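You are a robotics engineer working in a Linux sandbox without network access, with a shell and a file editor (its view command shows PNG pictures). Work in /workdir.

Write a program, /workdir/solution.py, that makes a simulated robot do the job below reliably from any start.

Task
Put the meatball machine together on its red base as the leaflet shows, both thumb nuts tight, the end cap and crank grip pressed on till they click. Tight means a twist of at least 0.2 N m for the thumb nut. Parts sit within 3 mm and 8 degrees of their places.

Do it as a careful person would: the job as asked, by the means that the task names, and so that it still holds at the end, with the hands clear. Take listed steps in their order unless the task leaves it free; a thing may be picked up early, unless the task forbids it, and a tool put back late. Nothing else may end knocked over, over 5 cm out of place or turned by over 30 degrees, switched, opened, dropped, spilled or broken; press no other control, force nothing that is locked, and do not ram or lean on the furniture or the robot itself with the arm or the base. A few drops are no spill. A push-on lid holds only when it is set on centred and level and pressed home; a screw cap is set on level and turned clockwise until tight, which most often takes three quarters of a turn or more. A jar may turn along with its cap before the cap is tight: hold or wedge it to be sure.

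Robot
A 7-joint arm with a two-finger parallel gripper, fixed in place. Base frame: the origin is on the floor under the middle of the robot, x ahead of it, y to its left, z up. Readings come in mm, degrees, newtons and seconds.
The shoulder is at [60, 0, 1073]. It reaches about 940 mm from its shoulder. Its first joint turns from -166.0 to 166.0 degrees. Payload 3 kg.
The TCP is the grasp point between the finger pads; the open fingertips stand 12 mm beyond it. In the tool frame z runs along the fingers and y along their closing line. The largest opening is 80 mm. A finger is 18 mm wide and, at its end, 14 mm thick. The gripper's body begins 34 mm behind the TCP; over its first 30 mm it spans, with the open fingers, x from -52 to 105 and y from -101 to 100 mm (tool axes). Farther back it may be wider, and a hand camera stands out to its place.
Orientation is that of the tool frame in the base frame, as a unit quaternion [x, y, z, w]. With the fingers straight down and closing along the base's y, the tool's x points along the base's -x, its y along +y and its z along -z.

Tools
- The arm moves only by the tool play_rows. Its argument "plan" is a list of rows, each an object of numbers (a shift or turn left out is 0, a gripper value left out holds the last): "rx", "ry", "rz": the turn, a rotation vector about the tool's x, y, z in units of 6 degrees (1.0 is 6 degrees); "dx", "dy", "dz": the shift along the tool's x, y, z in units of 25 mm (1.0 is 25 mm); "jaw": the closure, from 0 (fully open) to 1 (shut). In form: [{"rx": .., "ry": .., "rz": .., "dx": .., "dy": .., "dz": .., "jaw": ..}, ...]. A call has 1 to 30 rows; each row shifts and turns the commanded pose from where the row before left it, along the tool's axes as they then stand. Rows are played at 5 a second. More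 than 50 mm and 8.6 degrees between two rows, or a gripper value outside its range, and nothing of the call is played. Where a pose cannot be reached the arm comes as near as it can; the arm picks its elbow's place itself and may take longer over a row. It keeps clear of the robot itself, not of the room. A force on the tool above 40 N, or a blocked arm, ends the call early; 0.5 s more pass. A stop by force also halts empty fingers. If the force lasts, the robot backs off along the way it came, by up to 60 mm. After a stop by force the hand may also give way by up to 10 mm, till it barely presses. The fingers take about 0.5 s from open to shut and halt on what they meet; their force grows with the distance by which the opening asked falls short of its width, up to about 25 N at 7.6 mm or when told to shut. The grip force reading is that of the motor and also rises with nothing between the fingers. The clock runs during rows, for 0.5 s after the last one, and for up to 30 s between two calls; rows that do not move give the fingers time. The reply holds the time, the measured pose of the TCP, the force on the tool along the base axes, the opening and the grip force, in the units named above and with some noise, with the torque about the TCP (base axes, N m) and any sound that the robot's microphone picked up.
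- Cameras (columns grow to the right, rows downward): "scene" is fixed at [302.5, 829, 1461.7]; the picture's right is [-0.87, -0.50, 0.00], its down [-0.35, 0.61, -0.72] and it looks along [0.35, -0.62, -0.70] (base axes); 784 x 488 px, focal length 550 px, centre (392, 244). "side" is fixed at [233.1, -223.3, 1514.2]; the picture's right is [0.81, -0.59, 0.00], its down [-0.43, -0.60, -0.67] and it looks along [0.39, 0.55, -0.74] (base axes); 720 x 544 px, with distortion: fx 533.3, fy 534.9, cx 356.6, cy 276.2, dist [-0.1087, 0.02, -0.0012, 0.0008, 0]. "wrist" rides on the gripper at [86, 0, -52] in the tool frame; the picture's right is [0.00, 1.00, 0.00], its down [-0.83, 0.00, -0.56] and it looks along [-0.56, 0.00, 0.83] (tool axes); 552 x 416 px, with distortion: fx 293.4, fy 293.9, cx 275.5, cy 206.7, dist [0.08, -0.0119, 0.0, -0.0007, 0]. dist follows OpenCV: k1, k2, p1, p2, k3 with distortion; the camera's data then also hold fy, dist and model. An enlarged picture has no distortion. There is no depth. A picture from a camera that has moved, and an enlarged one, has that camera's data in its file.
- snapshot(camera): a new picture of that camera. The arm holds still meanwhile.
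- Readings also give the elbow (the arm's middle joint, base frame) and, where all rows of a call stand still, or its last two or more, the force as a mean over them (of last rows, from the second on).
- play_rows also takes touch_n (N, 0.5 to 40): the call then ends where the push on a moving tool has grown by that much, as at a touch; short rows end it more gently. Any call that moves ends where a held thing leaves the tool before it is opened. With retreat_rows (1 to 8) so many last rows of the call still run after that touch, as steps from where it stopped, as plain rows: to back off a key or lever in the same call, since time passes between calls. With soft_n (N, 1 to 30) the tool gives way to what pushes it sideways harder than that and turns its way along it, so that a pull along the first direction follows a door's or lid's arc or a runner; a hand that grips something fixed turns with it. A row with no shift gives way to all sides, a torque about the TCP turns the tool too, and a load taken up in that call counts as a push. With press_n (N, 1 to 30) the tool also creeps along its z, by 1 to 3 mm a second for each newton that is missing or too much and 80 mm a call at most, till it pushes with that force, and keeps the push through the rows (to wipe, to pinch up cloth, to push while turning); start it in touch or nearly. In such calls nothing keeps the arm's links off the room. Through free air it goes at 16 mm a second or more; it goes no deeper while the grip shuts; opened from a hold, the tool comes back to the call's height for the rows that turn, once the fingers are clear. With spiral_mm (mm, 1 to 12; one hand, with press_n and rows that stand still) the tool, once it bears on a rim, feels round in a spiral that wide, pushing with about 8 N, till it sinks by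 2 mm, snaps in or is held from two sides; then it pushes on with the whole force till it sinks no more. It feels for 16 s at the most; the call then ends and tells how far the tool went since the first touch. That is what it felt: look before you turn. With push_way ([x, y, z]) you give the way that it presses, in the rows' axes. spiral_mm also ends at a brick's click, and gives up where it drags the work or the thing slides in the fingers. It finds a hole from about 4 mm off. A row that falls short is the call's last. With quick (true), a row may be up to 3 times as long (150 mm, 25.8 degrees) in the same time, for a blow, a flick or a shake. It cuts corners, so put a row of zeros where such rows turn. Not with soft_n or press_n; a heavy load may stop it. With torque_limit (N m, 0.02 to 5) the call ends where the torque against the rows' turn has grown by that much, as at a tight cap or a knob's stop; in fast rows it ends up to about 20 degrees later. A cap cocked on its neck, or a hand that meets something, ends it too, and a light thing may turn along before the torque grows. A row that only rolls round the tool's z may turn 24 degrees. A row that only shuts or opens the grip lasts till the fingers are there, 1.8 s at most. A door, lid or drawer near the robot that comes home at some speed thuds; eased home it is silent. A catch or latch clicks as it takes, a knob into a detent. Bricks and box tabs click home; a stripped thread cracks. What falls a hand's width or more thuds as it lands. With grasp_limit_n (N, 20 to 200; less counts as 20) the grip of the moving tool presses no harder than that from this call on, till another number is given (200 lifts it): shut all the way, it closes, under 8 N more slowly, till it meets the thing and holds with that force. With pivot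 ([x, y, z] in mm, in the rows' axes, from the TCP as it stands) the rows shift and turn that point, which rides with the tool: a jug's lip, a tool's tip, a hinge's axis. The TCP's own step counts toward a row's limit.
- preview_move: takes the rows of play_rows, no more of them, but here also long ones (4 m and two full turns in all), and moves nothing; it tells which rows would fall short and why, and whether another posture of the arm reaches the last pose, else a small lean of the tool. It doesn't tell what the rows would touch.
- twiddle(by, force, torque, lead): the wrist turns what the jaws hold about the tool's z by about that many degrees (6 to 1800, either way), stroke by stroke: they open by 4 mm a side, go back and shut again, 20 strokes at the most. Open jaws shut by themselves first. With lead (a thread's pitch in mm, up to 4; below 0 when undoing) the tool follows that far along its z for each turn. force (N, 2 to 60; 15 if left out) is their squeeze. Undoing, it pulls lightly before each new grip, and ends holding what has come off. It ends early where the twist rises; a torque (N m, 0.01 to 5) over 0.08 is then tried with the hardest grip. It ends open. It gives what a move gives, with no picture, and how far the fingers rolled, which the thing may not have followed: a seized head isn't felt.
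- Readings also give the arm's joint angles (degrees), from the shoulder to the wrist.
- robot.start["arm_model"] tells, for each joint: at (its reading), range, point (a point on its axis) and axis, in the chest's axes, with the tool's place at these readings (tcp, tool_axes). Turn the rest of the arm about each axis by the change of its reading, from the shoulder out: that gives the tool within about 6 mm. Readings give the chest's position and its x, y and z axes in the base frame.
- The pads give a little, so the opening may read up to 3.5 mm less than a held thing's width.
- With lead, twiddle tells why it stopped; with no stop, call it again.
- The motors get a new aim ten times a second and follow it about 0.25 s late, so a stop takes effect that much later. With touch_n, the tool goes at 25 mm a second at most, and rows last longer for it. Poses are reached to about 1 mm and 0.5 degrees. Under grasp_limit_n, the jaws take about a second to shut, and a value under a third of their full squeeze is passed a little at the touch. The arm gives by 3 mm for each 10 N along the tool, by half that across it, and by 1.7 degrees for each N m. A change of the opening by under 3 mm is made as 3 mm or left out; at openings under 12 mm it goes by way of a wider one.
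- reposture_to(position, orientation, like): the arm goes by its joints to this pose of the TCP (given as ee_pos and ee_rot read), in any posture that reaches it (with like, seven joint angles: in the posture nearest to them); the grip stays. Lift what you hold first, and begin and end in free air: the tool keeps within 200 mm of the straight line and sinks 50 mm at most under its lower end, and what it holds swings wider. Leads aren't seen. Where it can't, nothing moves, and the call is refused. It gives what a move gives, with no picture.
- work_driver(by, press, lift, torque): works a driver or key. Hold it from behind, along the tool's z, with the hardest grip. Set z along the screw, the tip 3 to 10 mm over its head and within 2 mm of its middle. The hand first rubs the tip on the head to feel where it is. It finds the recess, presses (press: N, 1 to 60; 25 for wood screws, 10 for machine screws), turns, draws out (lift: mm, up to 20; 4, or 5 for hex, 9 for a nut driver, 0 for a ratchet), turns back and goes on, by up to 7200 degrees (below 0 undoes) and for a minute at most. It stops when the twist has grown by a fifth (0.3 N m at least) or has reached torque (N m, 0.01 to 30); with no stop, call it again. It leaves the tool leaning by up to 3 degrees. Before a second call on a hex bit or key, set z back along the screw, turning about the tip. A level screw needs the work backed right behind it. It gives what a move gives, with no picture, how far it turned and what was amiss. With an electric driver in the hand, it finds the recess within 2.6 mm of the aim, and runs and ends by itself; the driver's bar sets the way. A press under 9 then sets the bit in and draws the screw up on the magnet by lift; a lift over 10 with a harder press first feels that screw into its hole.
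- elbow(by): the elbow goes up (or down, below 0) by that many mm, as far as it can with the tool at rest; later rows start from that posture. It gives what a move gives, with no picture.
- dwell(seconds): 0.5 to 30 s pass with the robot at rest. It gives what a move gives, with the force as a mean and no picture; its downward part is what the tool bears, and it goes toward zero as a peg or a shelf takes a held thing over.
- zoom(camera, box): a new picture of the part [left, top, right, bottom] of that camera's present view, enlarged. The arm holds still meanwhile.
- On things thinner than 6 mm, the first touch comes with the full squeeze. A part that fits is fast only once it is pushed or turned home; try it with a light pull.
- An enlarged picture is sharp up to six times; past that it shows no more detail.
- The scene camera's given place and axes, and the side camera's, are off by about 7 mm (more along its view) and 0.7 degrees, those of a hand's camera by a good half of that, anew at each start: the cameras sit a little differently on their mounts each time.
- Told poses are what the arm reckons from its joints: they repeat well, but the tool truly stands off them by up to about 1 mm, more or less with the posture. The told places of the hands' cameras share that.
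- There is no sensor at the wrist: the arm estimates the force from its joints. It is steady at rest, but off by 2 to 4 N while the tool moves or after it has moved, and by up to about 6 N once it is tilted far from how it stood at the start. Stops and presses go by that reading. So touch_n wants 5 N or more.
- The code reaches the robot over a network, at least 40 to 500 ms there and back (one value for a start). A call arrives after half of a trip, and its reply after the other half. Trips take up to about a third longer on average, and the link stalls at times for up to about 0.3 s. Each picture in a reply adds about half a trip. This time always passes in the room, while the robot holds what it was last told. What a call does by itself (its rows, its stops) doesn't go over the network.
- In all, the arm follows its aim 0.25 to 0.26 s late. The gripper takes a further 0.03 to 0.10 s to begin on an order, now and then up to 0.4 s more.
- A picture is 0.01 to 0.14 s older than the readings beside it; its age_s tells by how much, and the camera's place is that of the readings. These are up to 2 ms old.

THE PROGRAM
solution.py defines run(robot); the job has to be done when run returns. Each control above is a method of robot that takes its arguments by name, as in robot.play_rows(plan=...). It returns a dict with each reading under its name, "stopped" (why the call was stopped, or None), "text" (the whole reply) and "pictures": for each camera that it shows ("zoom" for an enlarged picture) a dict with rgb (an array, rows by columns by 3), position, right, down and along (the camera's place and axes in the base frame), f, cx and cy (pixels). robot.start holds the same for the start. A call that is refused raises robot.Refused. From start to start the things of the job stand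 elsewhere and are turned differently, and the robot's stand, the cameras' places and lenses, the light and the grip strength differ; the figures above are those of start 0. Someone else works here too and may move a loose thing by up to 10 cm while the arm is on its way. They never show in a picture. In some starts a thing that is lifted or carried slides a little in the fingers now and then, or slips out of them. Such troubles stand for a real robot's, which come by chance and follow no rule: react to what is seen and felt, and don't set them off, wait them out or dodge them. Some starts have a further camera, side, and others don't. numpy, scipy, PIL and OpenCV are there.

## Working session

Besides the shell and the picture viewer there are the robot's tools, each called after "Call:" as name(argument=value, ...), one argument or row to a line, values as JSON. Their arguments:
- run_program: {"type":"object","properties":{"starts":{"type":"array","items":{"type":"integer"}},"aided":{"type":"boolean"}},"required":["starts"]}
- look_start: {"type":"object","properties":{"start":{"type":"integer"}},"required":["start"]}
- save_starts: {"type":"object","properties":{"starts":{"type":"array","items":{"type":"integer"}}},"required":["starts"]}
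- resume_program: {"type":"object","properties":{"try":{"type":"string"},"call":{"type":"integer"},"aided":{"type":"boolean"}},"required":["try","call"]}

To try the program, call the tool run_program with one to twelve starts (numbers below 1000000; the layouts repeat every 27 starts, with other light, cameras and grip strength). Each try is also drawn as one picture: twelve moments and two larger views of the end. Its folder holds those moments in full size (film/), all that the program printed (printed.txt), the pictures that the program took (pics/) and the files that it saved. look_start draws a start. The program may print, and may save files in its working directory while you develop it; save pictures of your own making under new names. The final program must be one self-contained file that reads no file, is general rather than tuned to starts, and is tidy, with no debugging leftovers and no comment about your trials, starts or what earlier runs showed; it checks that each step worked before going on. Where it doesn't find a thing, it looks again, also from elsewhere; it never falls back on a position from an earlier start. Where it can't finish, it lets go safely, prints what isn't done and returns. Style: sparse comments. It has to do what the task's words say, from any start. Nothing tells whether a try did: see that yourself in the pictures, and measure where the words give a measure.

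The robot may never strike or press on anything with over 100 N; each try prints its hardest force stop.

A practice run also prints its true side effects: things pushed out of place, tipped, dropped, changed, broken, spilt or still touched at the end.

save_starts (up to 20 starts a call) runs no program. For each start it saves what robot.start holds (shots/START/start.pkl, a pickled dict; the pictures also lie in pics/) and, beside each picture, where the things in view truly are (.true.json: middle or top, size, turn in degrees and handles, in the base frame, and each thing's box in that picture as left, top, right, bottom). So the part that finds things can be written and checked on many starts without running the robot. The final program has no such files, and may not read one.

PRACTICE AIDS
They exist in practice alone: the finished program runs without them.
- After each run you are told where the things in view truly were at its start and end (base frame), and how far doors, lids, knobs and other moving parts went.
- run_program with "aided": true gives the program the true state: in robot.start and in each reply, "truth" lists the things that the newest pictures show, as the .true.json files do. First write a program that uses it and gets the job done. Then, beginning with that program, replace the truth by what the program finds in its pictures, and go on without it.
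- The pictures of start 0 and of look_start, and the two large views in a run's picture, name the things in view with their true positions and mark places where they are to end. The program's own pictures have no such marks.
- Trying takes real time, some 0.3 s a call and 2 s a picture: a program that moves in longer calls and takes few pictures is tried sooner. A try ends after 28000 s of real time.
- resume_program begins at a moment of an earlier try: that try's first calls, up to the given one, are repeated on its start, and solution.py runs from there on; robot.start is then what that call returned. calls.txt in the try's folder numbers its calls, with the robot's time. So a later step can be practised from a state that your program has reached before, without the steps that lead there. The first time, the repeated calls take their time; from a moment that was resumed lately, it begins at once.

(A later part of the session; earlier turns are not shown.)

```bash
cd /workdir/dev; cat p5_kin.py p6b_plan.py; cat d_107.py d_log.py mk.sh sub.py
```

```text
# ---------------------------------------------------------------- the arm's geometry

class Kinematics:
    REST = np.array([0.0, 10, 0, 110, 0, 65, -45])

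    def __init__(self, start):
        model = start['arm_model']
        chest = frame(np.array(start['chest axes']).T, start['chest position'])
        self.zero = np.array(model['at'], float)
        self.low, self.high = np.array(model['range'], float).T
        self.points = apply(chest, model['point'])
        self.axes = unit(model['axis']) @ chest[:3, :3].T
        self.tool = chest @ frame(Rotation.from_matrix(np.array(model['tool_axes']).T).as_matrix(), model['tcp'])
        self.shoulder = self.points[0]
        self.refused = []  # postures that the robot wouldn't take
        cross = np.array([np.cross(np.eye(3), a) for a in self.axes])
        self.twist = np.zeros((2, 7, 4, 4))
        for k, rot in enumerate((cross, cross @ cross)):
            self.twist[k, :, :3, :3] = rot
            self.twist[k, :, :3, 3] = -np.einsum('nij,nj->ni', rot, self.points)

    def links(self, q):
        """How far each link is moved from where it stood at the start."""
        a = np.radians(q - self.zero)[:, None, None]
        moves = np.eye(4) + np.sin(a) * self.twist[0] + (1 - np.cos(a)) * self.twist[1]
        for i in range(1, 7):
            moves[i] = moves[i - 1] @ moves[i]
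        return moves

    def forward(self, q):
        return self.links(q)[6] @ self.tool

    def joints(self, moves):
        return (np.einsum('nij,nj->ni', moves[:, :3, :3], self.points) + moves[:, :3, 3],
                np.einsum('nij,nj->ni', moves[:, :3, :3], self.axes))

    def solve(self, goal, seed, relax=0.0, margin=4, rounds=40):
        """Joint angles for a tool pose, or None. With relax the spare freedom goes toward an easy posture."""
        low, high = self.low + margin, self.high - margin
        q = np.clip(seed, low, high)
        for i in range(rounds):
            moves = self.links(q)
            pose = moves[6] @ self.tool
            miss = np.r_[goal[:3, 3] - pose[:3, 3], 300 * cv2.Rodrigues(goal[:3, :3] @ pose[:3, :3].T)[0].ravel()]
            size = np.linalg.norm(miss)
            if size < 0.3 and (not relax or i > 12):
                return q
            points, axes = self.joints(moves)
            jac = np.r_[np.cross(axes, pose[:3, 3] - points).T, 300 * axes.T] * (np.pi / 180)
            miss *= min(1, 150 / max(size, 1e-9))
            drift = np.zeros(7)
            if relax and i < 12:
                drift = relax * (self.REST - q) * (0, 0, 1, 0, 0.3, 0, 0)
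                drift += 3 * relax * (np.maximum(low + 15 - q, 0) - np.maximum(q - high + 15, 0))
            damping = (0.002 + size * 0.004) * np.eye(6)
            for _ in range(2):
                step = drift + jac.T @ np.linalg.solve(jac @ jac.T + damping, miss - jac @ drift)
                stuck = ((q <= low) & (step < 0)) | ((q >= high) & (step > 0))
                if not stuck.any():
                    break
                jac, drift = jac * ~stuck, drift * ~stuck
            q = np.clip(q + step, low, high)
        return None

    def may_reach(self, goal):
        wrist = goal[:3, 3] - 207 * goal[:3, 2] - self.shoulder
        along = wrist @ goal[:3, 2]
        return math.hypot(along, math.sqrt(wrist @ wrist - along ** 2) - 88) < 716

    def postures(self, goal):
        """Elbow-up postures that reach a tool pose, the easiest first."""
        if not self.may_reach(goal):
            return []
        wrist, found = goal[:3, 3] - 207 * goal[:3, 2] - self.shoulder, []
        for roll in (0, 110, -110):
            seed = self.REST.copy()
            seed[0], seed[4] = math.degrees(math.atan2(wrist[1], wrist[0])), roll
            pose = self.forward(seed)
            spare = heading(inv(pose) @ swing(goal[:3, 2], pose[:3, 2]) @ goal)
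            seed[6] += wrap(spare * np.sign(self.axes[6] @ self.tool[:3, 2]))
            q = self.solve(goal, seed, relax=0.6)
            if q is not None and abs(q[2]) < 75 and not any(np.abs(q - p).max() < 25 for p in found):
                found.append(q)
                if self.strain(q) < 1:
                    break
        return sorted(found, key=self.strain)

    def swivels(self, goal, q):
        """Other postures for the same tool pose, with the elbow ever farther to either side."""
        ends = {1: q, -1: q}
        for _, side in itertools.product(range(5), ends):
            if ends[side] is not None:
                ends[side] = self.solve(goal, ends[side] + (0, 0, 22 * side, 0, 0, 0, 0))
                if ends[side] is not None:
                    yield ends[side]

    def strain(self, q):
        near = np.maximum(0, 1 - np.minimum(q - self.low, self.high - q) / 25)
        stretched = max(0, 1 - (q[3] - 25) / 25)
        refused = sum(np.abs(q - other)[:5].max() < 20 for other in self.refused)
        return (q[2] / 60) ** 2 + (q[4] / 120) ** 2 + 3 * (np.sum(near ** 2) + stretched ** 2) + 5 * refused


# ---------------------------------------------------------------- choosing a grip

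Grip = collections.namedtuple('Grip', 'cost pose width')
Stand = collections.namedtuple('Stand', 'cost tool opening posture')
Plan = collections.namedtuple('Plan', 'cost name grip pick lift goal final')
Shove = collections.namedtuple('Shove', 'stand path by_post')
# Places for the machine that may make room behind it.
MACHINE_PLACES = ((28, 0), (-28, 0), (44, 0), (-44, 0), (-24, -19), (24, -19))
SLACK = (6, 9)  # how much farther the hand goes than the machine, along x and y
APPROACH = 85


@functools.cache
def grips(kind):
    """Poses of the tool in a part's frame that hold it, the soundest first."""
    shape, found = SHAPES[kind], []
    for width, (x0, x1), (z0, z1), cost, at, tilts in STRIPS[kind]:
        strip = lattice(np.arange(x0, x1 + 1, 2), [0], np.arange(z0, z1 + 0.1, 0.5))
        heights = np.arange(z1 + 5.5, z0 + 1, -max(1.5, (z1 - z0) / (3 if cost else 5)))
        for tilt, x, z in itertools.product(tilts, np.linspace(x0, x1, 1 + (x1 - x0) // 15), heights):
            z = z0 + z1 - z if abs(tilt) > 110 else z
            for spot in [(0, 0, 2)] + [(0, 0, 7), (4, 0, 7), (-4, 0, 7)] * (abs(tilt) > 20):
                pose = shift(x, 0, z) @ DOWN @ turn(EY, tilt) @ shift(-np.array(spot))
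                p = apply(inv(pose), strip)
                touch = strip[(np.abs(p[:, 0]) < 8.5) & (p[:, 2] > -8) & (p[:, 2] < 12.01), 2]
                length = np.ptp(touch) if len(touch) else 0
                if length < min(4.5, z1 - z0):
                    continue
                pose = at @ pose
                skin = apply(inv(pose), shape.skin())
                if HAND.nearest(skin, 4) < 3 or fingers(math.ceil(width + 1.5)).nearest(skin, 1) < -0.4:
                    continue
                lever = np.linalg.norm(np.cross(apply(pose, spot) - BALANCE.get(kind, shape.middle), pose[:3, 1]))
                flaws = min(abs(tilt), 90) / 40 + 8 / length + lever / 40 + 0.1 * (spot[2] > 2)
                found.append(Grip(cost + flaws, pose, width))
    return sorted(found, key=lambda grip: grip.cost)


def likenesses(kind):
    """The turns about its axis after which a part can be held, and put in its place, just the same."""
    count = {'crank': 1, 'carrier plate': 2, 'bridge bar': 2}.get(kind, 24)
    return np.array([turn(EZ, 360 * i / count) for i in range(count)])


class Site:
    """A place where a part is to be taken up or set down, with the hand's best stand there for each grip."""

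    def __init__(self, world, kinematics, name, pose, lift, taking, skip=()):
        self.world, self.kinematics, self.name, self.pose, self.taking = world, kinematics, name, pose, taking
        cloud = world.cloud((name, *skip))
        self.cloud = cloud[(np.linalg.norm(cloud - pose[:3, 3], axis=1) < 330) & (world.height(cloud) > 2)]
        self.own = apply(pose, shape_of(name).skin())
        self.lift = np.outer(np.linspace(0, 1, 2 + int(np.linalg.norm(lift) / 14))[1:], lift)
        self.least = 1.2  # the room that the hand needs
        self.known = {}

    def stand(self, grip, turns):
        key = grip.pose.tobytes(), turns.tobytes()
            self.known[key] = self.reach(self.openings(self.pose @ turns @ grip.pose, grip.width))

    def path(self, tool):
        """The shifts of the hand that must be free, the farthest last."""
        return np.r_[self.lift, np.outer((12, 25, 45, APPROACH), -tool[:3, 2])] if self.taking else self.lift

    def openings(self, tools, width):
        """The tool poses that leave room for the hand, each with its cost and the opening."""
        outline = np.r_[corners(HAND), corners(fingers(round(width)))]
        tools = tools[tools[:, 2, 2] < -0.15]
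        heights = self.world.height(outline @ tools[:, :3, :3].transpose(0, 2, 1) + tools[:, None, :3, 3])
        for tool in filter(self.kinematics.may_reach, tools[heights.min(1, initial=9) > 1.2]):
            points, shifts = apply(inv(tool), self.cloud), np.r_[[(0, 0, 0)], self.path(tool)] @ tool[:3, :3]

            def swept(shape, cap, points=points, shifts=shifts):
                near = within(points, shape.lo - cap + shifts.min(0), shape.hi + cap + shifts.max(0))
                cap = shape.nearest(near, cap)
                return cap if cap < self.least else shape.nearest((near - shifts[1:, None]).reshape(-1, 3), cap)

            body = swept(HAND, 9) - 1
            for spare, loss in ((14, 0), (8, 0.5), (5, 2)) * int(body > self.least):
                opening = min(80, max(13, round(width + spare)))
                jaws = fingers(opening, opening - round(width))
                room = min(swept(jaws, body), 2 * self.world.height(apply(tool, corners(jaws))).min() - 1)
                own = apply(inv(tool), self.own), np.outer((0, 6, 12, 20, 30), -EZ)
                if room > self.least and swept(fingers(opening), 2, *own) > self.least - 0.7:
                    loss += 3 * sum(alike(tool, other, 8, 25) for other in self.world.mishaps)
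                    yield (8 - room) ** 2 / 20 + loss + (angle(tool[:3, 2], -EZ) / 55) ** 3, tool, opening
                    if room > 4:
                        break

    def reach(self, options):
        arm, best = self.kinematics, None
        for cost, tool, opening in sorted(options, key=lambda option: option[0]):
            if best and cost >= best.cost - 0.2:
                break
            for first in arm.postures(tool):
                for q in itertools.chain([first], arm.swivels(tool, first)):
                    room = self.world.arm_room(self.cloud, arm, q)
                    far = arm.solve(shift(self.path(tool)[-1]) @ tool, q) if room > 5 else None
                    if (far is not None and np.abs(far - q).max() < 50
                            and self.world.arm_room(self.cloud, arm, (q + far) / 2) > 5):
                        total = cost + max(arm.strain(q), arm.strain(far)) + max(0, 25 - room) / 8
                        if not best or total < best.cost:
                            best = Stand(total, tool, opening, far)
                    if room > 20:
                        break
        return best


class Planner:
    def __init__(self, world, kinematics):
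        self.world, self.kinematics = world, kinematics

    def way_out(self, name, skip=()):
        """The shift after which a part can rise freely, or None if it is hemmed in."""
        world, skin = self.world, self.world.skin(name)

        def sunk(shape, pose, by):
            return np.count_nonzero(shape.distance(within(apply(inv(pose), skin + by), shape.lo, shape.hi)) < 0)

        things = [(shape, pose, sunk(shape, pose, 0) + 3) for shape, pose in world.things((name, *skip))]
        slants = [(turn(EZ, yaw) @ turn(EY, slope))[:3, 2] for slope in (20, 40, 60, 80) for yaw in range(0, 360, 45)]
        for length, way in itertools.product(range(50, 151, 20), [EZ] + slants):
            bend = (length - 15) * way
            shifts = np.r_[np.outer(np.arange(3, length, 4), way), bend + np.outer(np.arange(0, 200, 12), EZ)]
            if not world.under_cloth(skin + bend) and all(
                    sunk(shape, pose, by) <= most for by in shifts for shape, pose, most in things[2 * (way is EZ):]):
                return max(length, (way is EZ and world.on_base(name)) * (world.top() + 14 - skin[:, 2].min())) * way
        return None

    def source(self, name, skip=()):
        way = self.way_out(name, skip)
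        return None if way is None else Site(self.world, self.kinematics, name, self.world.poses[name], way, True, skip)

    def target(self, name, pose, final=False):
        """The site at which a part is set down; in the machine it comes down from above the tallest thing there."""
        rise = self.world.top() + 14 - pose[2, 3] if final else 60
        return Site(self.world, self.kinematics, name, pose, rise * EZ, False)

    def plan(self, source, target, final=False, square=False):
        """A grip that takes a part from one site to another; with square it keeps its turn, up to right angles."""
        kind, best = kind_of(source.name), None
        turns = likenesses(kind)
        for grip in grips(kind):
            if best and grip.cost > best.grip.cost + 0.55 * (best.cost - best.grip.cost) - 0.1:
                break
            if final and kind == 'thumb nut' and grip.pose[2, 2] > -0.999:
                continue
            if max((site.pose @ turns @ grip.pose)[:, 2, 2].min() for site in (source, target)) > -0.15:
                continue
            for some in [turns[i::6] for i in range(6)] if square else [turns]:
                pick = source.stand(grip, some)
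                place = pick and target.stand(grip, some)
                if place and (not best or grip.cost + pick.cost + place.cost < best.cost):
                    best = Plan(grip.cost + pick.cost + place.cost, source.name, grip, pick, source.lift[-1],
                                place.tool @ inv(pick.tool) @ source.pose, final)
        return best

    def hardship(self, source):
        """The cost of the easiest way to take a part up at all."""
        least = math.inf
        for grip in grips(kind_of(source.name)) if source else ():
            if grip.cost > 0.6 * least:
                break
            stand = source.stand(grip, likenesses(kind_of(source.name)))
            least = min(least, grip.cost + stand.cost) if stand else least
        return least

    def can_take(self, source):
        return self.hardship(source) < math.inf

    def free_spots(self, name, avoid):
        """Places on the board with much room around them and within easy reach, the best first."""
        spots = apply(self.world.board, lattice(range(-310, 311, 20), range(-150, 81, 20), [0]))
        cloud = np.r_[self.world.cloud((name,)), apply(self.world.board, BASE.skin())][::7]
        cloud = np.r_[cloud[self.world.height(cloud) > 3], np.reshape(avoid, (-1, 3)) + 300 * EZ]
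< truncated lines 281-324 >
...spare

    def own_move(self, name, skip=()):
        """The plan that takes a part to its goal; failing that, or if it isn't due yet, aside."""
        source, plan = self.source(name, skip), None
        target = self.target(name, self.world.seat(name), True) if name == self.world.due() else None
        if source and target:
            plan = (kind_of(name) == 'die plate' and self.plan(source, target, final=True, square=True)
                    or self.plan(source, target, final=True))
        return plan or self.can_take(source) and self.lay_aside(source, target)

    def next_move(self, name):
        """A part's own move, or else one that takes a neighbour out of its way."""
        if plan := self.own_move(name):
            return plan
        skin = self.world.skin(name)
        apart = {other: shape_of(other).nearest(apply(inv(self.world.poses[other]), skin), 130)
                 for other in self.world.loose() if other != name}
        near = sorted((other for other in apart if apart[other] < 130), key=apart.get)[:4]
        for some in [(other,) for other in near] + [tuple(near)] * (len(near) > 1):
            if self.can_take(self.source(name, some)) and self.own_move(name, some):
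                for other in some:
                    source = self.source(other)
                    plan = self.can_take(source) and self.lay_aside(source, avoid=skin[::20])
                    if plan:
                        return plan
        return None

    def brush_cloth(self, name):
        """A next move in which the hand may press into the heap of cloth, as little as can be."""
        pressed = copy.copy(self.world)
        for firm in (0.9, 0.8, 0.7, 0.6) if len(self.world.cloth) else ():
            pressed.firm = firm
            if plan := Planner(pressed, self.kinematics).next_move(name):
                return plan
        return None

    def shove(self, axis, to):
        """How to move the machine: along x by a post, held low so as not to tip it; along y by pushing its edge."""
        world, length = self.world, to - self.world.drift()[axis]
        ahead = world.base @ turn(EZ, 90 * axis + 180 * (length < 0))
        way = abs(length) * ahead[:3, 0]
        cloud = np.concatenate([apply(world.board, HOLDERS.skin()), *map(world.skin, world.loose())])
        now, *later = (BASE.nearest(apply(inv(world.base), cloud - k / 3 * way), 5) for k in range(4))
        if abs(length) < 6 or min(later) < now - 1:
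            return None
        if axis:
            tools = [ahead @ shift(-BASE.hi[1] - 5, 0, 7.5) @ turn(EY, -lean) @ shift(-9, 0, 12) @ turn(EZ, yaw) @ DOWN
                     for lean in (0, 8, 13, 16) for yaw in (0, 180)]
        else:
            tools = [world.base @ shift(x, 0, 60) @ turn(EZ, yaw) @ DOWN @ turn(EY, 78)
                     for x in (POST, -POST) for yaw in range(-135, -44, 15)]
        site, stroke = Site(world, self.kinematics, 'thumb nut 1', world.base, EZ, True), way + SLACK[axis] * unit(way)
        stand = site.reach(option for option in site.openings(np.array(tools), 36) if all(
            world.hand_room(cloud, shift(k / 3 * stroke) @ option[1], option[2], 5) > 1.5 for k in range(4)))
        reached = stand and self.kinematics.solve(shift(stroke) @ stand.tool, stand.posture) is not None
        return Shove(stand, (stroke, way), not axis) if reached else None

    def shoves(self, place):
        """The moves that take the machine to a place, each planned when the last has been made."""
        return filter(None, (self.shove(axis, place[axis]) for axis in (0, 1)))

    def make_room(self, name):
        """A place for the machine, at which a part that lies behind it can be got at."""
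        for place in MACHINE_PLACES:
            after = Planner(copy.copy(self.world), self.kinematics)
            for shove in after.shoves(place):
                after.world.move_machine(shift(shove.path[-1]))
            if after.world.base is not self.world.base and after.next_move(name):
                return place
        return None


def run(robot):
    now = robot.start
    S = pickle.load(open('/workdir/shots/107/start.pkl', 'rb'))
    Dev.keys = set(now) | set(S) | {'stopped', 'text', 'pictures', 'truth'}
    robot.start = Dev.start = S
    job = Dev.job = Job(robot); job.arm.reading = {**S, **now}; job.arm.aim = job.arm.pose
    b, poses, leaf, cloth = pickle.load(open('/workdir/dev/lay/26.pkl', 'rb'))
    w = job.arm.world = World(b); w.poses, w.leaflet, w.cloth = dict(poses), leaf, cloth
    try:
        plan = job.planner.next_move('crank grip')
        job.arm.held = 'crank grip', inv(plan.pick.tool) @ w.poses.pop('crank grip')
        log('HOLD', job.arm.held[1], 'q', job.arm.q)
        job.check_hold(15); job.check_hold(15)
        log('HOLD', job.arm.held[1])
        wrap_(Arm, 'travel', lambda a, q, *r: log('  TRAVEL', a.q.round(), '->', q.round(), rel(a.kinematics.forward(q))))
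        wrap_(Arm, 'repose', lambda a, q, *r: log('   repose', q.round(), r))
        for i in range(3):
            if job.arm.held:
                with contextlib.suppress(Trouble): job.recover()
    except Exception:
        log(traceback.format_exc()); print(traceback.format_exc()[-600:])
    flush()

# ======== development wrapper
import pickle, time, os, traceback, glob
np.set_printoptions(precision=1, suppress=True, linewidth=200)
class Dev: n = 0; calls = 0; job = None; t0 = time.time(); truth = {}; pend = []; logf = None; quiet = False
def log(*a):
    Dev.logf = Dev.logf or open('log.txt', 'w')
    print('[%d %.0fs/%.0f]' % (Dev.calls, Dev.job.arm.reading['t'], time.time() - Dev.t0), *a, file=Dev.logf, flush=True)
def rel(T):
    T = inv(Dev.job.world.base) @ T
    return '(%.1f %.1f %.1f | %.1f %.1f yaw %.0f)' % (*T[:3, 3], *np.degrees(np.arcsin(np.clip(T[:2, 2], -1, 1))), heading(T))
def vs_truth(name, T):
    ts = [t for t in Dev.truth.get(kind_of(name), [])]
    if not ts: return ''
    m = apply(T, shape_of(name).middle); t = min(ts, key=lambda t: np.linalg.norm(m - t['centre']))
    return 'err %s tilt %s' % (Dev.job.world.base[:3, :3].T @ (m - t['centre']), t['tilt'])
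def flush():
    job = Dev.job
    for v, meta in Dev.pend:
        w = job.world
        items = [(shape_of(n), T) for n, T in w.poses.items()] + [(BASE, w.base)]
        held = [(shape_of(job.arm.held[0]), meta['tool'] @ job.arm.held[1])] if job.arm.held else []
        bl, v.blockers = v.blockers, v.blockers[:1]
        S = 2; im = cv2.resize(v.rgb, None, fx=S, fy=S, interpolation=cv2.INTER_CUBIC)
        for k, (sh, T) in enumerate(items + held):
            if v.inside(v.project(apply(T, sh.skin()[::30]))[0]).any():
                for u in v.outline(sh, T, 1.5, [x for j, x in enumerate(items + held) if j != k])[1]:
                    cv2.circle(im, tuple(np.round((u * S + .5) * 4).astype(int).tolist()), 4, (0, 255, 0) if k < len(items) else (255, 0, 255), -1, cv2.LINE_AA, 2)
        v.blockers = bl
        cv2.imwrite('v%03d.jpg' % meta['n'], cv2.resize(im, None, fx=1 / S, fy=1 / S, interpolation=cv2.INTER_AREA)[..., ::-1], [1, 88])
        meta.update(poses=dict(w.poses), fitted=list(w.fitted), base=w.base, board=w.board, held=job.arm.held, fix=job.arm.mount.fix)
        pickle.dump(meta, open('v%03d.pkl' % meta['n'], 'wb'))
    Dev.pend = []
_call, _picture = Arm.call, Arm.picture
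def call(self, control, **a):
    if control != 'zoom' and Dev.job.world is not None: flush()
    try: r = _call(self, control, **a)
    except Refusal as e: log('    REFUSED', e); raise
    except Trouble: Dev.calls += 1; log('   ', control, 'DROP', self.reading['stopped'], rel(self.pose)); raise
    Dev.calls += 1
    if r.get('truth'):
        for k in {t['name'] for t in r['truth']}: Dev.truth[k] = [t for t in r['truth'] if t['name'] == k]
    extra = {k: v for k, v in r.items() if k not in Dev.keys and not k.startswith(('joints allow', 'mean force', 'stops so far', 'stopped in row')) and 'times;' not in k}
    if control == 'reposture_to': extra['dq'] = np.abs(self.q - a['like']).max().round(1); extra['q'] = self.q.round()
    if control != 'zoom':
        opts = {k: v for k, v in a.items() if k not in ('plan', 'position', 'orientation', 'like')}
        log('   ', control, len(a.get('plan', ())), opts, rel(self.pose) if Dev.job.world else '', 'F', np.array(r.get('ft_force', ())), 'Tz', r.get('ft_torque', (0,) * 3)[2], 'w', r.get('width'), (r['stopped'] or '').replace('the force on the tool changed by as much as was asked', 'TOUCH').split('; the commanded')[0], extra or '')
    if 0: log('      TEXT', ' / '.join(l for l in r['text'].split('\n') if not l.startswith(('ee_', 'joint', 'elbow', 'chest', 'ft_force', 't:'))))
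    return r
def picture(self, points, tiles=1):
    v = _picture(self, points, tiles); Dev.n += 1
    Dev.pend.append((v, dict(n=Dev.n, tag='', png=cv2.imencode('.png', v.rgb)[1], told=v.told, focal=v.focal, centre=v.centre, tool=self.pose, width=self.width, q=self.q, truth=dict(Dev.truth))))
    log('    picture v%03d' % Dev.n, 'f %.0f' % v.focal[0])
    return v
Arm.call, Arm.picture = call, picture
def wrap_(cls, name, before=None, after=None):
    f = getattr(cls, name)
    def g(self, *a, **k):
        if before: before(self, *a, **k)
        try: r = f(self, *a, **k)
        except Trouble as t:
            log('  TROUBLE in', name, t); raise
        except Exception:
            if name in ('advance', 'recover'): log('CRASH', traceback.format_exc())
            raise
        if after: after(self, r, *a, **k)
        return r
    setattr(cls, name, g)
def save_state(job, name):
    w = job.world
    pickle.dump(dict(t=job.arm.reading['t'], base=w.base, board=w.board, poses=w.poses, fitted=w.fitted, clutter=w.leaflet, cloth=w.cloth, fix=job.arm.mount.fix, doubts=w.doubts, mishaps=w.mishaps,
                     aim=job.arm.aim, start=Dev.start), open('state%04d.pkl' % Dev.calls, 'wb'))
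    log('ADVANCE', name, 'grip force', job.arm.reading['grasp_force'])
wrap_(Job, 'advance', save_state)
wrap_(Job, 'shove_machine', lambda j, d: log('  DRAG', d.path[-1], d.by_post), lambda j, r, d: log('  DRAGGED', (inv(j.world.board) @ j.world.base)[:3, 3]))
wrap_(Job, 'recover', lambda j: log('RECOVER'))
wrap_(Job, 'take', lambda j, p: log('  TAKE', p.name, 'final' if p.final else 'aside', 'cost %.1f w %.1f open %d tau %.0f' % (p.cost, p.grip.width, p.pick.opening, angle(p.grip.pose[:3, 2], -EZ)), rel(j.world.poses[p.name]), 'q', p.pick.posture.round()),
      lambda j, r, p: r or log('  NOT TAKEN'))
wrap_(Job, 'grasp', after=lambda j, r, *a: log('  grasped w %.1f force %.1f' % (j.arm.width, j.arm.reading['grasp_force'])))
def where(n):
    T = Dev.job.world.poses.get(n)
    return 'LOST' if T is None else rel(T) + ' ' + vs_truth(n, T)
def qs():
    q, Dev.q = Dev.q, []
    return ' '.join('%.0f' % (100 * v) for v in q[-12:])
wrap_(Scout, 'resting', lambda *a: qs(), lambda s, r, name, *a: log('  resting', qs(), where(name)))
_quality, _support = quality, support
def quality(*a):
    Dev.q.append(_quality(*a)); return Dev.q[-1]
def support(*a):
    Dev.s.append(_support(*a)); return Dev.s[-1]
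Dev.q, Dev.s = [], []
def pre_hold(j, *a): Dev.hold = j.arm.held[1]; Dev.q = []
def post_hold(j, r, *a):
    d = j.arm.held[1] @ inv(Dev.hold); m = shape_of(j.arm.held[0]).middle
    log('  hold q', qs(), 'moved', apply(j.arm.held[1], m) - apply(Dev.hold, m), 'rot', np.degrees(rotvec(d)), rel(j.arm.carried), vs_truth(j.arm.held[0], j.arm.carried))
wrap_(Job, 'check_hold', pre_hold, post_hold)
def pre_sight(s, v): Dev.s = []; Dev.b = s.world.base
wrap_(Scout, 'sight_machine', pre_sight, lambda s, r, v: log('  sight', r, ' '.join('%.2f/%.0f' % x for x in Dev.s[:4]), 'moved', (inv(Dev.b) @ s.world.base)[:3, 3], 'total', (inv(s.world.board) @ s.world.base)[:3, 3], '%.1f' % heading(inv(s.world.board) @ s.world.base)))
wrap_(Scout, 'sight_crank', after=lambda s, r, v: 'crank' in s.world.fitted and log('  crank', r, where('crank'), [(t['yaw'], t['tilt']) for t in Dev.truth.get('crank', [])]))
wrap_(Job, 'gates', after=lambda j, r, *a: log('  gates', *[rel(g) for g in r]))
wrap_(Job, 'lower', after=lambda j, r, *a: log('  LOWER short %.1f' % (j.arm.carried[2, 3] - r[2, 3]), rel(j.arm.carried)))
wrap_(Job, 'ease_in', after=lambda j, r, *a: log('  EASED', rel(j.arm.carried)))
wrap_(Job, 'bring', after=lambda j, r, *a: log('  brought, open %d' % r[1], rel(j.arm.pose), 'q', j.arm.q.round()))
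wrap_(Job, 'square_up', after=lambda j, r: log('  SQUARED', rel(j.world.poses['feed spindle'])))
wrap_(Scout, 'inspect', lambda *a: qs(), lambda s, r, n: log('  INSPECT', n, 'up %.1f' % r, 'q', qs(), where(n), [(t['centre'], t['yaw']) for t in Dev.truth.get(kind_of(n), [])]))
wrap_(Scout, 'look_near', lambda s, p: log('LOOK NEAR', apply(inv(s.world.base), p), 'missing', s.world.missing()) or setattr(Dev, 'miss', s.world.missing()),
      lambda s, r, p: log('  looked', [(n, where(n)) for n in Dev.miss], 'missing', s.world.missing()))
wrap_(Scout, 'set_up', after=lambda s, r, st: log('SET UP', s.world.base[:3, 3], heading(s.world.base), 'missing', s.world.missing()))
def resumed(scout, pictures):
    job, S = Dev.job, Dev.S
    job.arm.aim = S['aim']; job.arm.mount.fix = S['fix']
    w = job.arm.world = World(S.get('board', S['base'])); w.base, w.poses, w.fitted, w.leaflet = S['base'], S['poses'], S['fitted'], S['clutter']; w.cloth = S.get('cloth', w.cloth)
    w.doubts, w.mishaps = S.get('doubts', []), S.get('mishaps', [])
    def ortho(T): return frame(Rotation.from_matrix(T[:3, :3]).as_matrix(), T[:3, 3])
    w.base = ortho(w.base); w.poses = {n: ortho(T) for n, T in w.poses.items()}
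def run(robot):
    Dev.keys = set(robot.start) | {'stopped', 'text', 'pictures', 'truth'}
    Dev.start = dict(robot.start)
    try:
        if robot.start['t'] > 0:
            files = sorted(glob.glob('/workdir/runs/*/state*.pkl'), key=os.path.getmtime, reverse=True)
            f, S = next((f, S) for f in files for S in [pickle.load(open(f, 'rb'))] if abs(S['t'] - robot.start['t']) < 1.5 and np.linalg.norm(S['aim'][:3, 3] - robot.start['ee_pos']) < 3)
            now, robot.start, Dev.start, Dev.S = robot.start, S['start'], S['start'], S
            Dev.keys |= set(S['start'])
            job = Dev.job = Job(robot); job.arm.reading = {**S['start'], **now}
            Dev.calls = int(f[-8:-4]); log('RESUMED', f); Scout.set_up = resumed
        else:
            job = Dev.job = Job(robot)
        job.run()
    except Exception:
        log(traceback.format_exc()); print(traceback.format_exc()[-600:])
    flush(); print('fitted', len(Dev.job.world.fitted), 'robot %.0f s, real %.0f s' % (Dev.job.arm.reading['t'], time.time() - Dev.t0))
#!/bin/bash
cd /workdir/dev; cat p[0-9]*.py "$@" > ../solution.py; python3 -m py_compile ../solution.py && wc -l ../solution.py
def sub(f,a,b,n=1):
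    f='/workdir/dev/'+f
    s=open(f).read(); assert s.count(a)>=1,(f,a); assert n==0 or s.count(a)==1,('many',f,a); open(f,'w').write(s.replace(a,b))
```

```bash
cd /workdir/dev; cat p6_world.py p0_head.py; ls /workdir /workdir/tries 2>/dev/null | tail -80
```

```text
# ---------------------------------------------------------------- what is where, and what would collide

HAND = Shape([Block((-23, -103, -112), (23, 103, -34)), Block((-32, -60, -112), (32, 60, -62)),
              Block((-53, -18, -86), (-29, 18, -47)), Block((75, -15, -87), (107, 15, -50)),
              Block((20, -6, -100), (80, 6, -65)), Block((-25, -92, -155), (25, 106, -112)), rod(46, -265, -112)])
# Balls that cover the forearm: how far back from the wrist, how far aside, and the radius.
FOREARM = np.array([(0, -8, 54), (0, 35, 54), (0, 78, 56), (60, 82, 46), (120, 72, 44), (175, 30, 58), (230, 0, 62),
                    (300, 0, 65), (390, 0, 80)])


@functools.cache
def fingers(opening, travel=0):
    """The fingers at an opening, with the room that they pass through in closing by travel."""
    def pair(x, near, far, z0, z1):
        near, far = (opening - travel) / 2 + near, opening / 2 + far
        return Block((-x, near, z0), (x, far, z1)), Block((-x, -far, z0), (x, -near, z1))
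    return Shape([*pair(9, 0, 14.6, -9, 12), *pair(10, 7, 21, -17, -9), *pair(10.5, 11, 27, -34, -17)])


def corners(shape):
    if 'corners' not in shape.cache:
        shape.cache['corners'] = np.concatenate([lattice(*zip(s.lo, s.hi)) for s in shape.solids])
    return shape.cache['corners']


class World:
    def __init__(self, base):
        self.base = self.board = base
        self.poses = {}
        self.fitted = []
        self.leaflet = self.cloth = np.zeros((0, 3))
        self.firm = 1  # the share of the heap of cloth that the hand keeps out of
        self.doubts = []  # places that want another look
        self.mishaps = []  # poses of the tool in which a grip has failed
        self.leeway = 2  # degrees by which the crank may stand off
        self.rim = np.concatenate([p for p, _ in BOARD.solids[0].creases(3) if p[:, 2].min() == 0])

    def crank_turn(self):
        return heading(inv(self.base) @ self.poses['crank']) if 'crank' in self.fitted else 0

    def seat(self, name):
        return self.base @ turn(EZ, self.crank_turn() * (name in SWINGING)) @ shift(STEPS[name].seat)

    def due(self):
        """The part whose turn it is; once the cap holds the crank level, that includes a crank that has swung round."""
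        if 'end cap' in self.fitted and abs(self.crank_turn()) > self.leeway:
            return 'crank'
        return next((name for name in STEPS if name not in self.fitted), None)

    def is_set_on(self, name):
        """Whether a part is in its seat, or so on top of it that it can be screwed or pressed home."""
        off, middle = inv(self.seat(name)) @ self.poses[name], shape_of(name).middle
        x, y, z = apply(off, middle) - middle
        turned = abs(wrap(heading(off), 360 / len(likenesses(kind_of(name)))))
        proud = STEPS[name].proud
        aside, tilt = (7, 10) if proud else (3.5, 7.6)
        return math.hypot(x, y) < aside and -aside - 1 < z < proud + 2.2 and max(angle(off[:3, 2], EZ), turned) < tilt

    def drift(self):
        return apply(inv(self.board), self.base[:3, 3])

    def move_machine(self, move):
        self.base = move @ self.base
        self.poses = {name: move @ pose if name in self.fitted else pose for name, pose in self.poses.items()}

    def lose(self, name, point):
        self.poses.pop(name, None)
        self.doubts.append(point)

    def missing(self):
        return [name for name in STEPS if name not in self.poses]

    def before(self, name):
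        """The world as it will be when this part's turn comes."""
        future = copy.copy(self)
        future.fitted = list(STEPS)[:list(STEPS).index(name)]
        future.poses = self.poses | {other: self.seat(other) for other in future.fitted if other not in self.fitted}
        return future

    def loose(self):
        return [name for name in self.poses if name not in self.fitted]

    def placed(self, names):
        return [(shape_of(name), self.poses[name]) for name in names]

    def skin(self, name):
        return apply(self.poses[name], shape_of(name).skin())

    def on_base(self, name):
        return np.any(np.all(np.abs(apply(inv(self.base), self.skin(name))[:, :2]) < BASE.hi[:2] - 4, 1))

    def top(self):
        return max(apply(pose, shape.hi)[2] for shape, pose in [(BASE, self.base)] + self.placed(self.fitted))

    def things(self, skip=()):
        fixed = [(BASE, self.base), (HOLDERS, self.board)]
        return fixed + self.placed(name for name in self.poses if name not in skip)

    def cloud(self, skip=()):
        foot = (*self.cloth[:, :2].sum(0) / max(1, len(self.cloth)), self.board[2, 3] + BOARD.lo[2])
        return np.concatenate([apply(pose, shape.skin()) for shape, pose in self.things(skip)]
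                              + [apply(self.board, self.rim), self.leaflet, foot + self.firm * (self.cloth - foot)])

    def under_cloth(self, points):
        near = within(self.cloth, points.min(0) - 8, points.max(0) + (8, 8, 300))
        apart = near[:, None] - points[::10]
        return np.any((np.linalg.norm(apart[..., :2], axis=2) < 8) & (apart[..., 2] > 0))

    def height(self, points):
        """How far points are above the board or, beside it, the table."""
        p = apply(inv(self.board), points)
        return p[..., 2] + 10 * np.any((p[..., :2] < BOARD.lo[:2]) | (p[..., :2] > BOARD.hi[:2]), -1)

    def has_room_for(self, shape, pose):
        """Whether a part can be there: neither sunk into anything nor afloat."""
        skin = apply(pose, shape.skin())
        rooms = [other.nearest(apply(inv(where), skin), 10) for other, where in self.things()]
        inside = sum(np.mean(other.distance(apply(inv(where), skin)) < 0) for other, where in self.things())
        return inside < 0.2 and -6 < min(*rooms, self.height(skin).min()) < 4

    def hand_room(self, cloud, tool, opening, cap):
        local = apply(inv(tool), cloud)
        for shape in (fingers(round(opening)), HAND):
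            cap = min(shape.nearest(local, cap), self.height(apply(tool, corners(shape))).min())
        return cap

    def part_room(self, cloud, shape, pose, cap):
        return min(shape.nearest(apply(inv(pose), cloud), cap), self.height(apply(pose, shape.skin())).min())

    def arm_room(self, cloud, kinematics, q):
        points, axes = kinematics.joints(kinematics.links(q))
        back = axes[4] * np.sign(axes[4] @ (points[3] - points[5]))
        balls, radii = points[5] + FOREARM[:, :2] @ (back, axes[5]), FOREARM[:, 2]
        near = within(cloud, balls.min(0) - 110, balls.max(0) + 110)
        apart = np.linalg.norm(near[:, None] - balls, axis=2).min(0, initial=110)
        return np.min(np.minimum(apart, self.height(balls)) - radii)


def kind_of(name):
    return name.rstrip('12 ')


def shape_of(name):
    return SHAPES[kind_of(name)]


def leaflet_points(base, views):
    """Points on the card that leans behind the board, found by its red drawings; if it isn't, on where it may stand."""
    spots = np.c_[np.r_[RED_DRAWINGS, RED_DRAWINGS + (-40, 35)], np.zeros(2 * len(RED_DRAWINGS))]
    reds = [cv2.GaussianBlur((tints(v.rgb)[0] > 0.3).astype(np.float32), (0, 0), v.focal[0] / 70) for v in views]
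    lean, pose = turn(EX, 60), base @ shift(0, 220, -6)
    for scale in (1, 0.1):
        places = scale * lattice(range(-300, 301, 6), range(-100, 121, 5), [0])
        found = []
        for yaw in scale * np.arange(-30, 31, 2):
            points = apply(pose, places[:, None] + apply(turn(EZ, yaw) @ lean, spots))
            seen = np.mean([cv2.remap(red, v.project(points)[0].astype(np.float32), None, cv2.INTER_LINEAR)
                            for red, v in zip(reds, views)], 0)
            score = seen @ np.repeat((1, -1), len(RED_DRAWINGS)) / len(RED_DRAWINGS)
            found.append((score.max(), pose @ shift(places[score.argmax()]) @ turn(EZ, yaw)))
        score, pose = max(found, key=lambda f: f[0])
    pose, half = (pose, 214) if score > 0.08 else (base @ shift(0, 170, -6), 380)
    return apply(pose @ lean, lattice(np.linspace(-half, half, 100), np.r_[-4:60:4, 60:305:8], [0]))


def cloth_points(base, views, least):
    """Points on any heap of red cloth beside the board, as at least so many pictures outline it."""
    grid = np.moveaxis(np.mgrid[-760:760:8, -260:400:8, -6:220:8], 0, -1)
    votes, against = np.zeros((2, *grid.shape[:3]))
    for view in views:
        red = (tints(view.rgb)[0] > 0.45).astype(np.uint8)
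        red = ndimage.binary_fill_holes(cv2.morphologyEx(red, cv2.MORPH_CLOSE, np.ones((25, 25), np.uint8)))
        uv, depth = view.project(apply(base, grid))
        seen = view.inside(uv) & (depth > 50)
        value = np.maximum(2 * view.masked(), red)[tuple(np.where(seen, uv[..., k], 0).astype(int) for k in (1, 0))]
        votes += seen & (value == 1)
        against += seen & (value == 0)
    beside = np.any(np.abs(grid[..., :2] - BOARD.middle[:2]) > (BOARD.hi - BOARD.middle)[:2] - 20, -1)
    heaps = ndimage.label(ndimage.binary_opening((votes >= least) & (against == 0) & beside, np.ones((3, 3, 1))))[0]
    solid = heaps == 1 + np.bincount(heaps[..., 0].ravel(), minlength=2)[1:].argmax()
    return apply(base, grid[solid & ~ndimage.binary_erosion(solid, border_value=1)])


"""Puts the meatball machine together. Lengths are in mm, angles in degrees, poses are 4x4 matrices."""
import collections
import contextlib
import copy
import functools
import itertools
import math

import cv2
import numpy as np
from numpy.linalg import inv
from scipy import ndimage
from scipy.spatial.transform import Rotation

EX, EY, EZ = np.eye(3)


def unit(v):
    v = np.asarray(v, float)
    return v / np.maximum(np.linalg.norm(v, axis=-1, keepdims=True), 1e-12)


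def lattice(*ranges):
    return np.array(list(itertools.product(*ranges)), float)


def frame(rot=None, at=(0, 0, 0)):
    pose = np.eye(4)
    if rot is not None:
        pose[:3, :3] = rot
    pose[:3, 3] = at
    return pose


def shift(x, y=None, z=None):
    return frame(at=x if y is None else (x, y, z))


def spin(vector):
    return frame(cv2.Rodrigues(np.asarray(vector, float))[0])


def turn(axis, degrees):
    return spin(unit(axis) * math.radians(degrees))


def apply(pose, points):
    return np.asarray(points, float) @ pose[:3, :3].T + pose[:3, 3]


def rotvec(pose):
    return Rotation.from_matrix(pose[:3, :3]).as_rotvec()


def angle(a, b):
    return math.degrees(math.acos(np.clip(unit(a) @ unit(b), -1, 1)))


def swing(a, b):
    """The shortest turn that takes direction a to direction b."""
    axis = np.cross(a, b)
    if np.linalg.norm(axis) < 1e-9:
        axis = np.cross(a, EX if abs(a[0]) < 0.9 else EY)
    return turn(axis, angle(a, b))


def about(point, pose):
    return shift(point) @ pose @ shift(-np.asarray(point, float))


def blend(a, b, share):
    pose = a @ spin(rotvec(inv(a) @ b) * share)
    pose[:3, 3] = a[:3, 3] + (b[:3, 3] - a[:3, 3]) * share
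    return pose


def gap(a, b):
    return np.linalg.norm(a[:3, 3] - b[:3, 3]), math.degrees(np.linalg.norm(rotvec(inv(a) @ b)))


def alike(a, b, distance, degrees):
    return np.all(np.less(gap(a, b), (distance, degrees)))


def heading(pose):
    return math.degrees(math.atan2(pose[1, 0], pose[0, 0]))


def wrap(degrees, period=360):
    return (degrees + period / 2) % period - period / 2


/workdir:
__pycache__
dev
dev_bak1
dev_bak2
dev_bak3
dev_bak4
dev_bak5
pics
runs
shots
solution.py
start0
t1.py
t2.py
```

```bash
cd /workdir/runs; ls | tail -20; cd 052_start107; ls; cat printed.txt; sed -n 75,135p calls.txt | cut -c1-260
```

```text
043_start23
044_start23
045_start23
046_start78
046_start79
046_start80
046_start81
046_start82
046_start83
048_start81
049_start81
050_start81
051_start81
052_start101
052_start104
052_start107
052_start113
052_start123
052_start127
054_start107
calls.txt
film
film.png
pics
printed.txt
solution.py
catch cup: the crank grip has swung in the fingers
catch cup: the crank grip can't be set down as it is held
catch cup: the crank grip can't be set down as it is held
catch cup: the crank grip can't be set down as it is held
catch cup: the crank grip can't be set down as it is held
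catch cup: the crank grip can't be set down as it is held
catch cup: the crank grip can't be set down as it is held
catch cup: the crank grip can't be set down as it is held
catch cup: the crank grip can't be set down as it is held
catch cup: the crank grip can't be set down as it is held
catch cup: the crank grip can't be set down as it is held
catch cup: the crank grip can't be set down as it is held
catch cup: the crank grip can't be set down as it is held
catch cup: the crank grip can't be set down as it is held
catch cup: the crank grip can't be set down as it is held
catch cup: the crank grip can't be set down as it is held
catch cup: the crank grip can't be set down as it is held
catch cup: the crank grip can't be set down as it is held
catch cup: the crank grip can't be set down as it is held
Stopped: the catch cup couldn't be fitted.
Not fitted: catch cup, carrier plate, nozzle, die plate, barrel, feed spindle, hopper, bridge bar, bearing bush, thumb nut 1, thumb nut 2, crank, end cap, crank grip.
75 105.8 s reposture_to
76 105.9 s zoom
77 109.2 s play_rows
78 109.3 s zoom
79 110.2 s play_rows
80 112.7 s play_rows
81 113.7 s play_rows
82 116.7 s play_rows
83 116.8 s zoom
84 119.0 s reposture_to
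85 122.0 s reposture_to
86 125.6 s reposture_to
87 125.7 s zoom
88 127.1 s dwell
89 127.3 s zoom
90 129.7 s reposture_to
91 131.2 s reposture_to
92 133.7 s dwell
93 133.9 s zoom
94 137.3 s dwell
95 137.4 s zoom
96 140.9 s dwell
97 141.0 s zoom
98 144.4 s dwell
99 144.6 s zoom
100 148.1 s dwell
101 148.2 s zoom
102 151.6 s dwell
103 151.8 s zoom
104 155.2 s dwell
105 155.4 s zoom
106 158.9 s dwell
107 159.0 s zoom
108 162.7 s dwell
109 162.8 s zoom
110 166.3 s dwell
111 166.5 s zoom
112 170.1 s dwell
113 170.2 s zoom
114 173.8 s dwell
115 173.9 s zoom
116 177.3 s dwell
117 177.4 s zoom
118 180.8 s dwell
119 181.0 s zoom
120 184.3 s dwell
121 184.4 s zoom
122 187.9 s dwell
123 188.0 s zoom
124 191.5 s dwell
125 191.6 s zoom
126 195.3 s dwell
127 195.4 s zoom
128 204.3 s play_rows
129 208.2 s play_rows
130 209.2 s play_rows
131 210.0 s play_rows
132 211.4 s reposture_to
```

```bash
cd /workdir/dev; sed -n 172,225p p6b_plan.py
```

```text
    def free_spots(self, name, avoid):
        """Places on the board with much room around them and within easy reach, the best first."""
        spots = apply(self.world.board, lattice(range(-310, 311, 20), range(-150, 81, 20), [0]))
        cloud = np.r_[self.world.cloud((name,)), apply(self.world.board, BASE.skin())][::7]
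        cloud = np.r_[cloud[self.world.height(cloud) > 3], np.reshape(avoid, (-1, 3)) + 300 * EZ]
        looming = 0.3 * self.world.height(cloud)
        room = np.array([np.min(np.linalg.norm((cloud - spot)[:, :2], axis=1) - looming) for spot in spots])
        reach = np.linalg.norm((spots - self.kinematics.shoulder)[:, :2], axis=1)
        cost = np.abs(reach - 560) / 150 - np.minimum(room, 80) / 25
        chosen = []
        for spot in spots[np.argsort(cost)]:
            if len(chosen) < 4 and all(np.linalg.norm(spot - other) > 70 for other in chosen):
                chosen.append(spot)
        return chosen

    def resting_poses(self, name, now, avoid=(), as_held=False):
        """Poses in which a part can be laid aside; lying, its top points toward the robot if it may."""
        kind, shape, cloud = kind_of(name), shape_of(name), self.world.cloud((name,))
        if kind in HOMES and kind in FLAT and self.world.has_room_for(shape, self.world.board @ shift(HOMES[kind])):
            yield self.world.board @ shift(HOMES[kind])
        tilts = sorted(STANCES.get(kind, (0,)), key=lambda tilt: max(70, abs(tilt - angle(now[:3, 2], EZ))))
        spots = self.free_spots(name, avoid)
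        for stance in [frame(now[:3, :3])] if as_held else [turn(EY, tilt) for tilt in tilts]:
            yaws = (0, 45, -45, 90, -90, 135, -135, 180) if stance[2, 2] < 1 or kind in FLAT else (0,)
            ranked = sorted(itertools.product(enumerate(yaws), enumerate(spots)), key=lambda p: p[0][0] + 3 * p[1][0])
            for (_, yaw), (_, spot) in ranked:
                x, y, _ = self.kinematics.shoulder - spot
                pose = turn(EZ, math.degrees(math.atan2(y, x)) + yaw) @ stance @ shift(-shape.middle)
                pose = shift(spot - apply(pose, shape.skin())[:, 2].min() * EZ) @ pose
                if shape.nearest(apply(inv(pose), cloud), 10) > 8:
                    yield pose

    def lay_aside(self, source, onward=None, avoid=()):
        """A plan to put a part down on a free spot: if possible one from which it can be taken to the site onward."""
        name, spare = source.name, None

        def leads_on(pose):
            return not onward or self.plan(Site(self.world, self.kinematics, name, pose, 50 * EZ, True), onward)

        poses = list(itertools.islice(self.resting_poses(name, source.pose, avoid), 20))
        for height in (0, 4):  # if the fingers are in the way, it is let go just above the board
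            for pose in [] if spare else poses:
                if spare and not leads_on(pose):
                    continue
                plan = self.plan(source, self.target(name, shift(height * EZ) @ pose))
                if plan and (spare or leads_on(pose)):
                    return plan
                spare = spare or plan
        return spare

    def own_move(self, name, skip=()):
        """The plan that takes a part to its goal; failing that, or if it isn't due yet, aside."""
        source, plan = self.source(name, skip), None
```

Call:
resume_program(
  try="052_start107",
  call=91,
)

```text
start 107: the program ran to its end; ended at 146 s after 28 calls; force stops 0; side effects: fm grip is still touched; picture: runs/055_start107/film.png
truly, at the start (base frame, mm): catch cup middle [226.0, 594.0, 767.0], turned -45.0 degrees; carrier plate middle [359.0, 515.0, 766.0], turned -45.0 degrees; nozzle middle [179.0, 760.0, 766.0], turned 105.0 degrees; die plate middle [124.0, 592.0, 754.0], turned -44.0 degrees; barrel middle [297.0, 665.0, 776.0], turned -45.0 degrees; feed spindle middle [278.0, 630.0, 765.0], turned -146.0 degrees; hopper middle [350.0, 746.0, 765.0], turned -45.0 degrees; bridge bar middle [313.0, 468.0, 766.0], turned -45.0 degrees; bearing bush middle [509.0, 648.0, 762.0], turned 43.0 degrees; crank middle [679.0, 463.0, 767.0], turned -27.0 degrees; thumb nut middle [624.0, 551.0, 757.0], turned 119.0 degrees; thumb nut middle [588.0, 429.0, 757.0], turned 65.0 degrees; end cap middle [476.0, 226.0, 748.0], turned -179.0 degrees; crank grip middle [583.0, 584.0, 761.0], turned -13.0 degrees; machine base middle [435.0, 590.0, 844.0], turned -45.0 degrees; blue work board middle [410.0, 566.0, 760.0], turned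 -45.0 degrees
truly, at the end (base frame, mm): catch cup middle [226.0, 594.0, 767.0], turned -45.0 degrees; carrier plate middle [359.0, 515.0, 766.0], turned -45.0 degrees; nozzle middle [179.0, 760.0, 766.0], turned 105.0 degrees; die plate middle [124.0, 592.0, 754.0], turned -44.0 degrees; barrel middle [297.0, 665.0, 776.0], turned -45.0 degrees; feed spindle middle [278.0, 630.0, 765.0], turned -146.0 degrees; hopper middle [350.0, 746.0, 765.0], turned -45.0 degrees; bridge bar middle [313.0, 468.0, 766.0], turned -45.0 degrees; bearing bush middle [509.0, 648.0, 762.0], turned 43.0 degrees; crank middle [679.0, 463.0, 767.0], turned -27.0 degrees; thumb nut middle [624.0, 551.0, 757.0], turned 119.0 degrees; thumb nut middle [588.0, 429.0, 757.0], turned 65.0 degrees; end cap middle [476.0, 226.0, 748.0], turned -179.0 degrees; crank grip middle [471.0, 305.0, 1093.0], turned -132.0 degrees; machine base middle [435.0, 590.0, 844.0], turned -45.0 degrees; blue work board middle [410.0, 566.0, 760.0], turned -45.0 degrees
```

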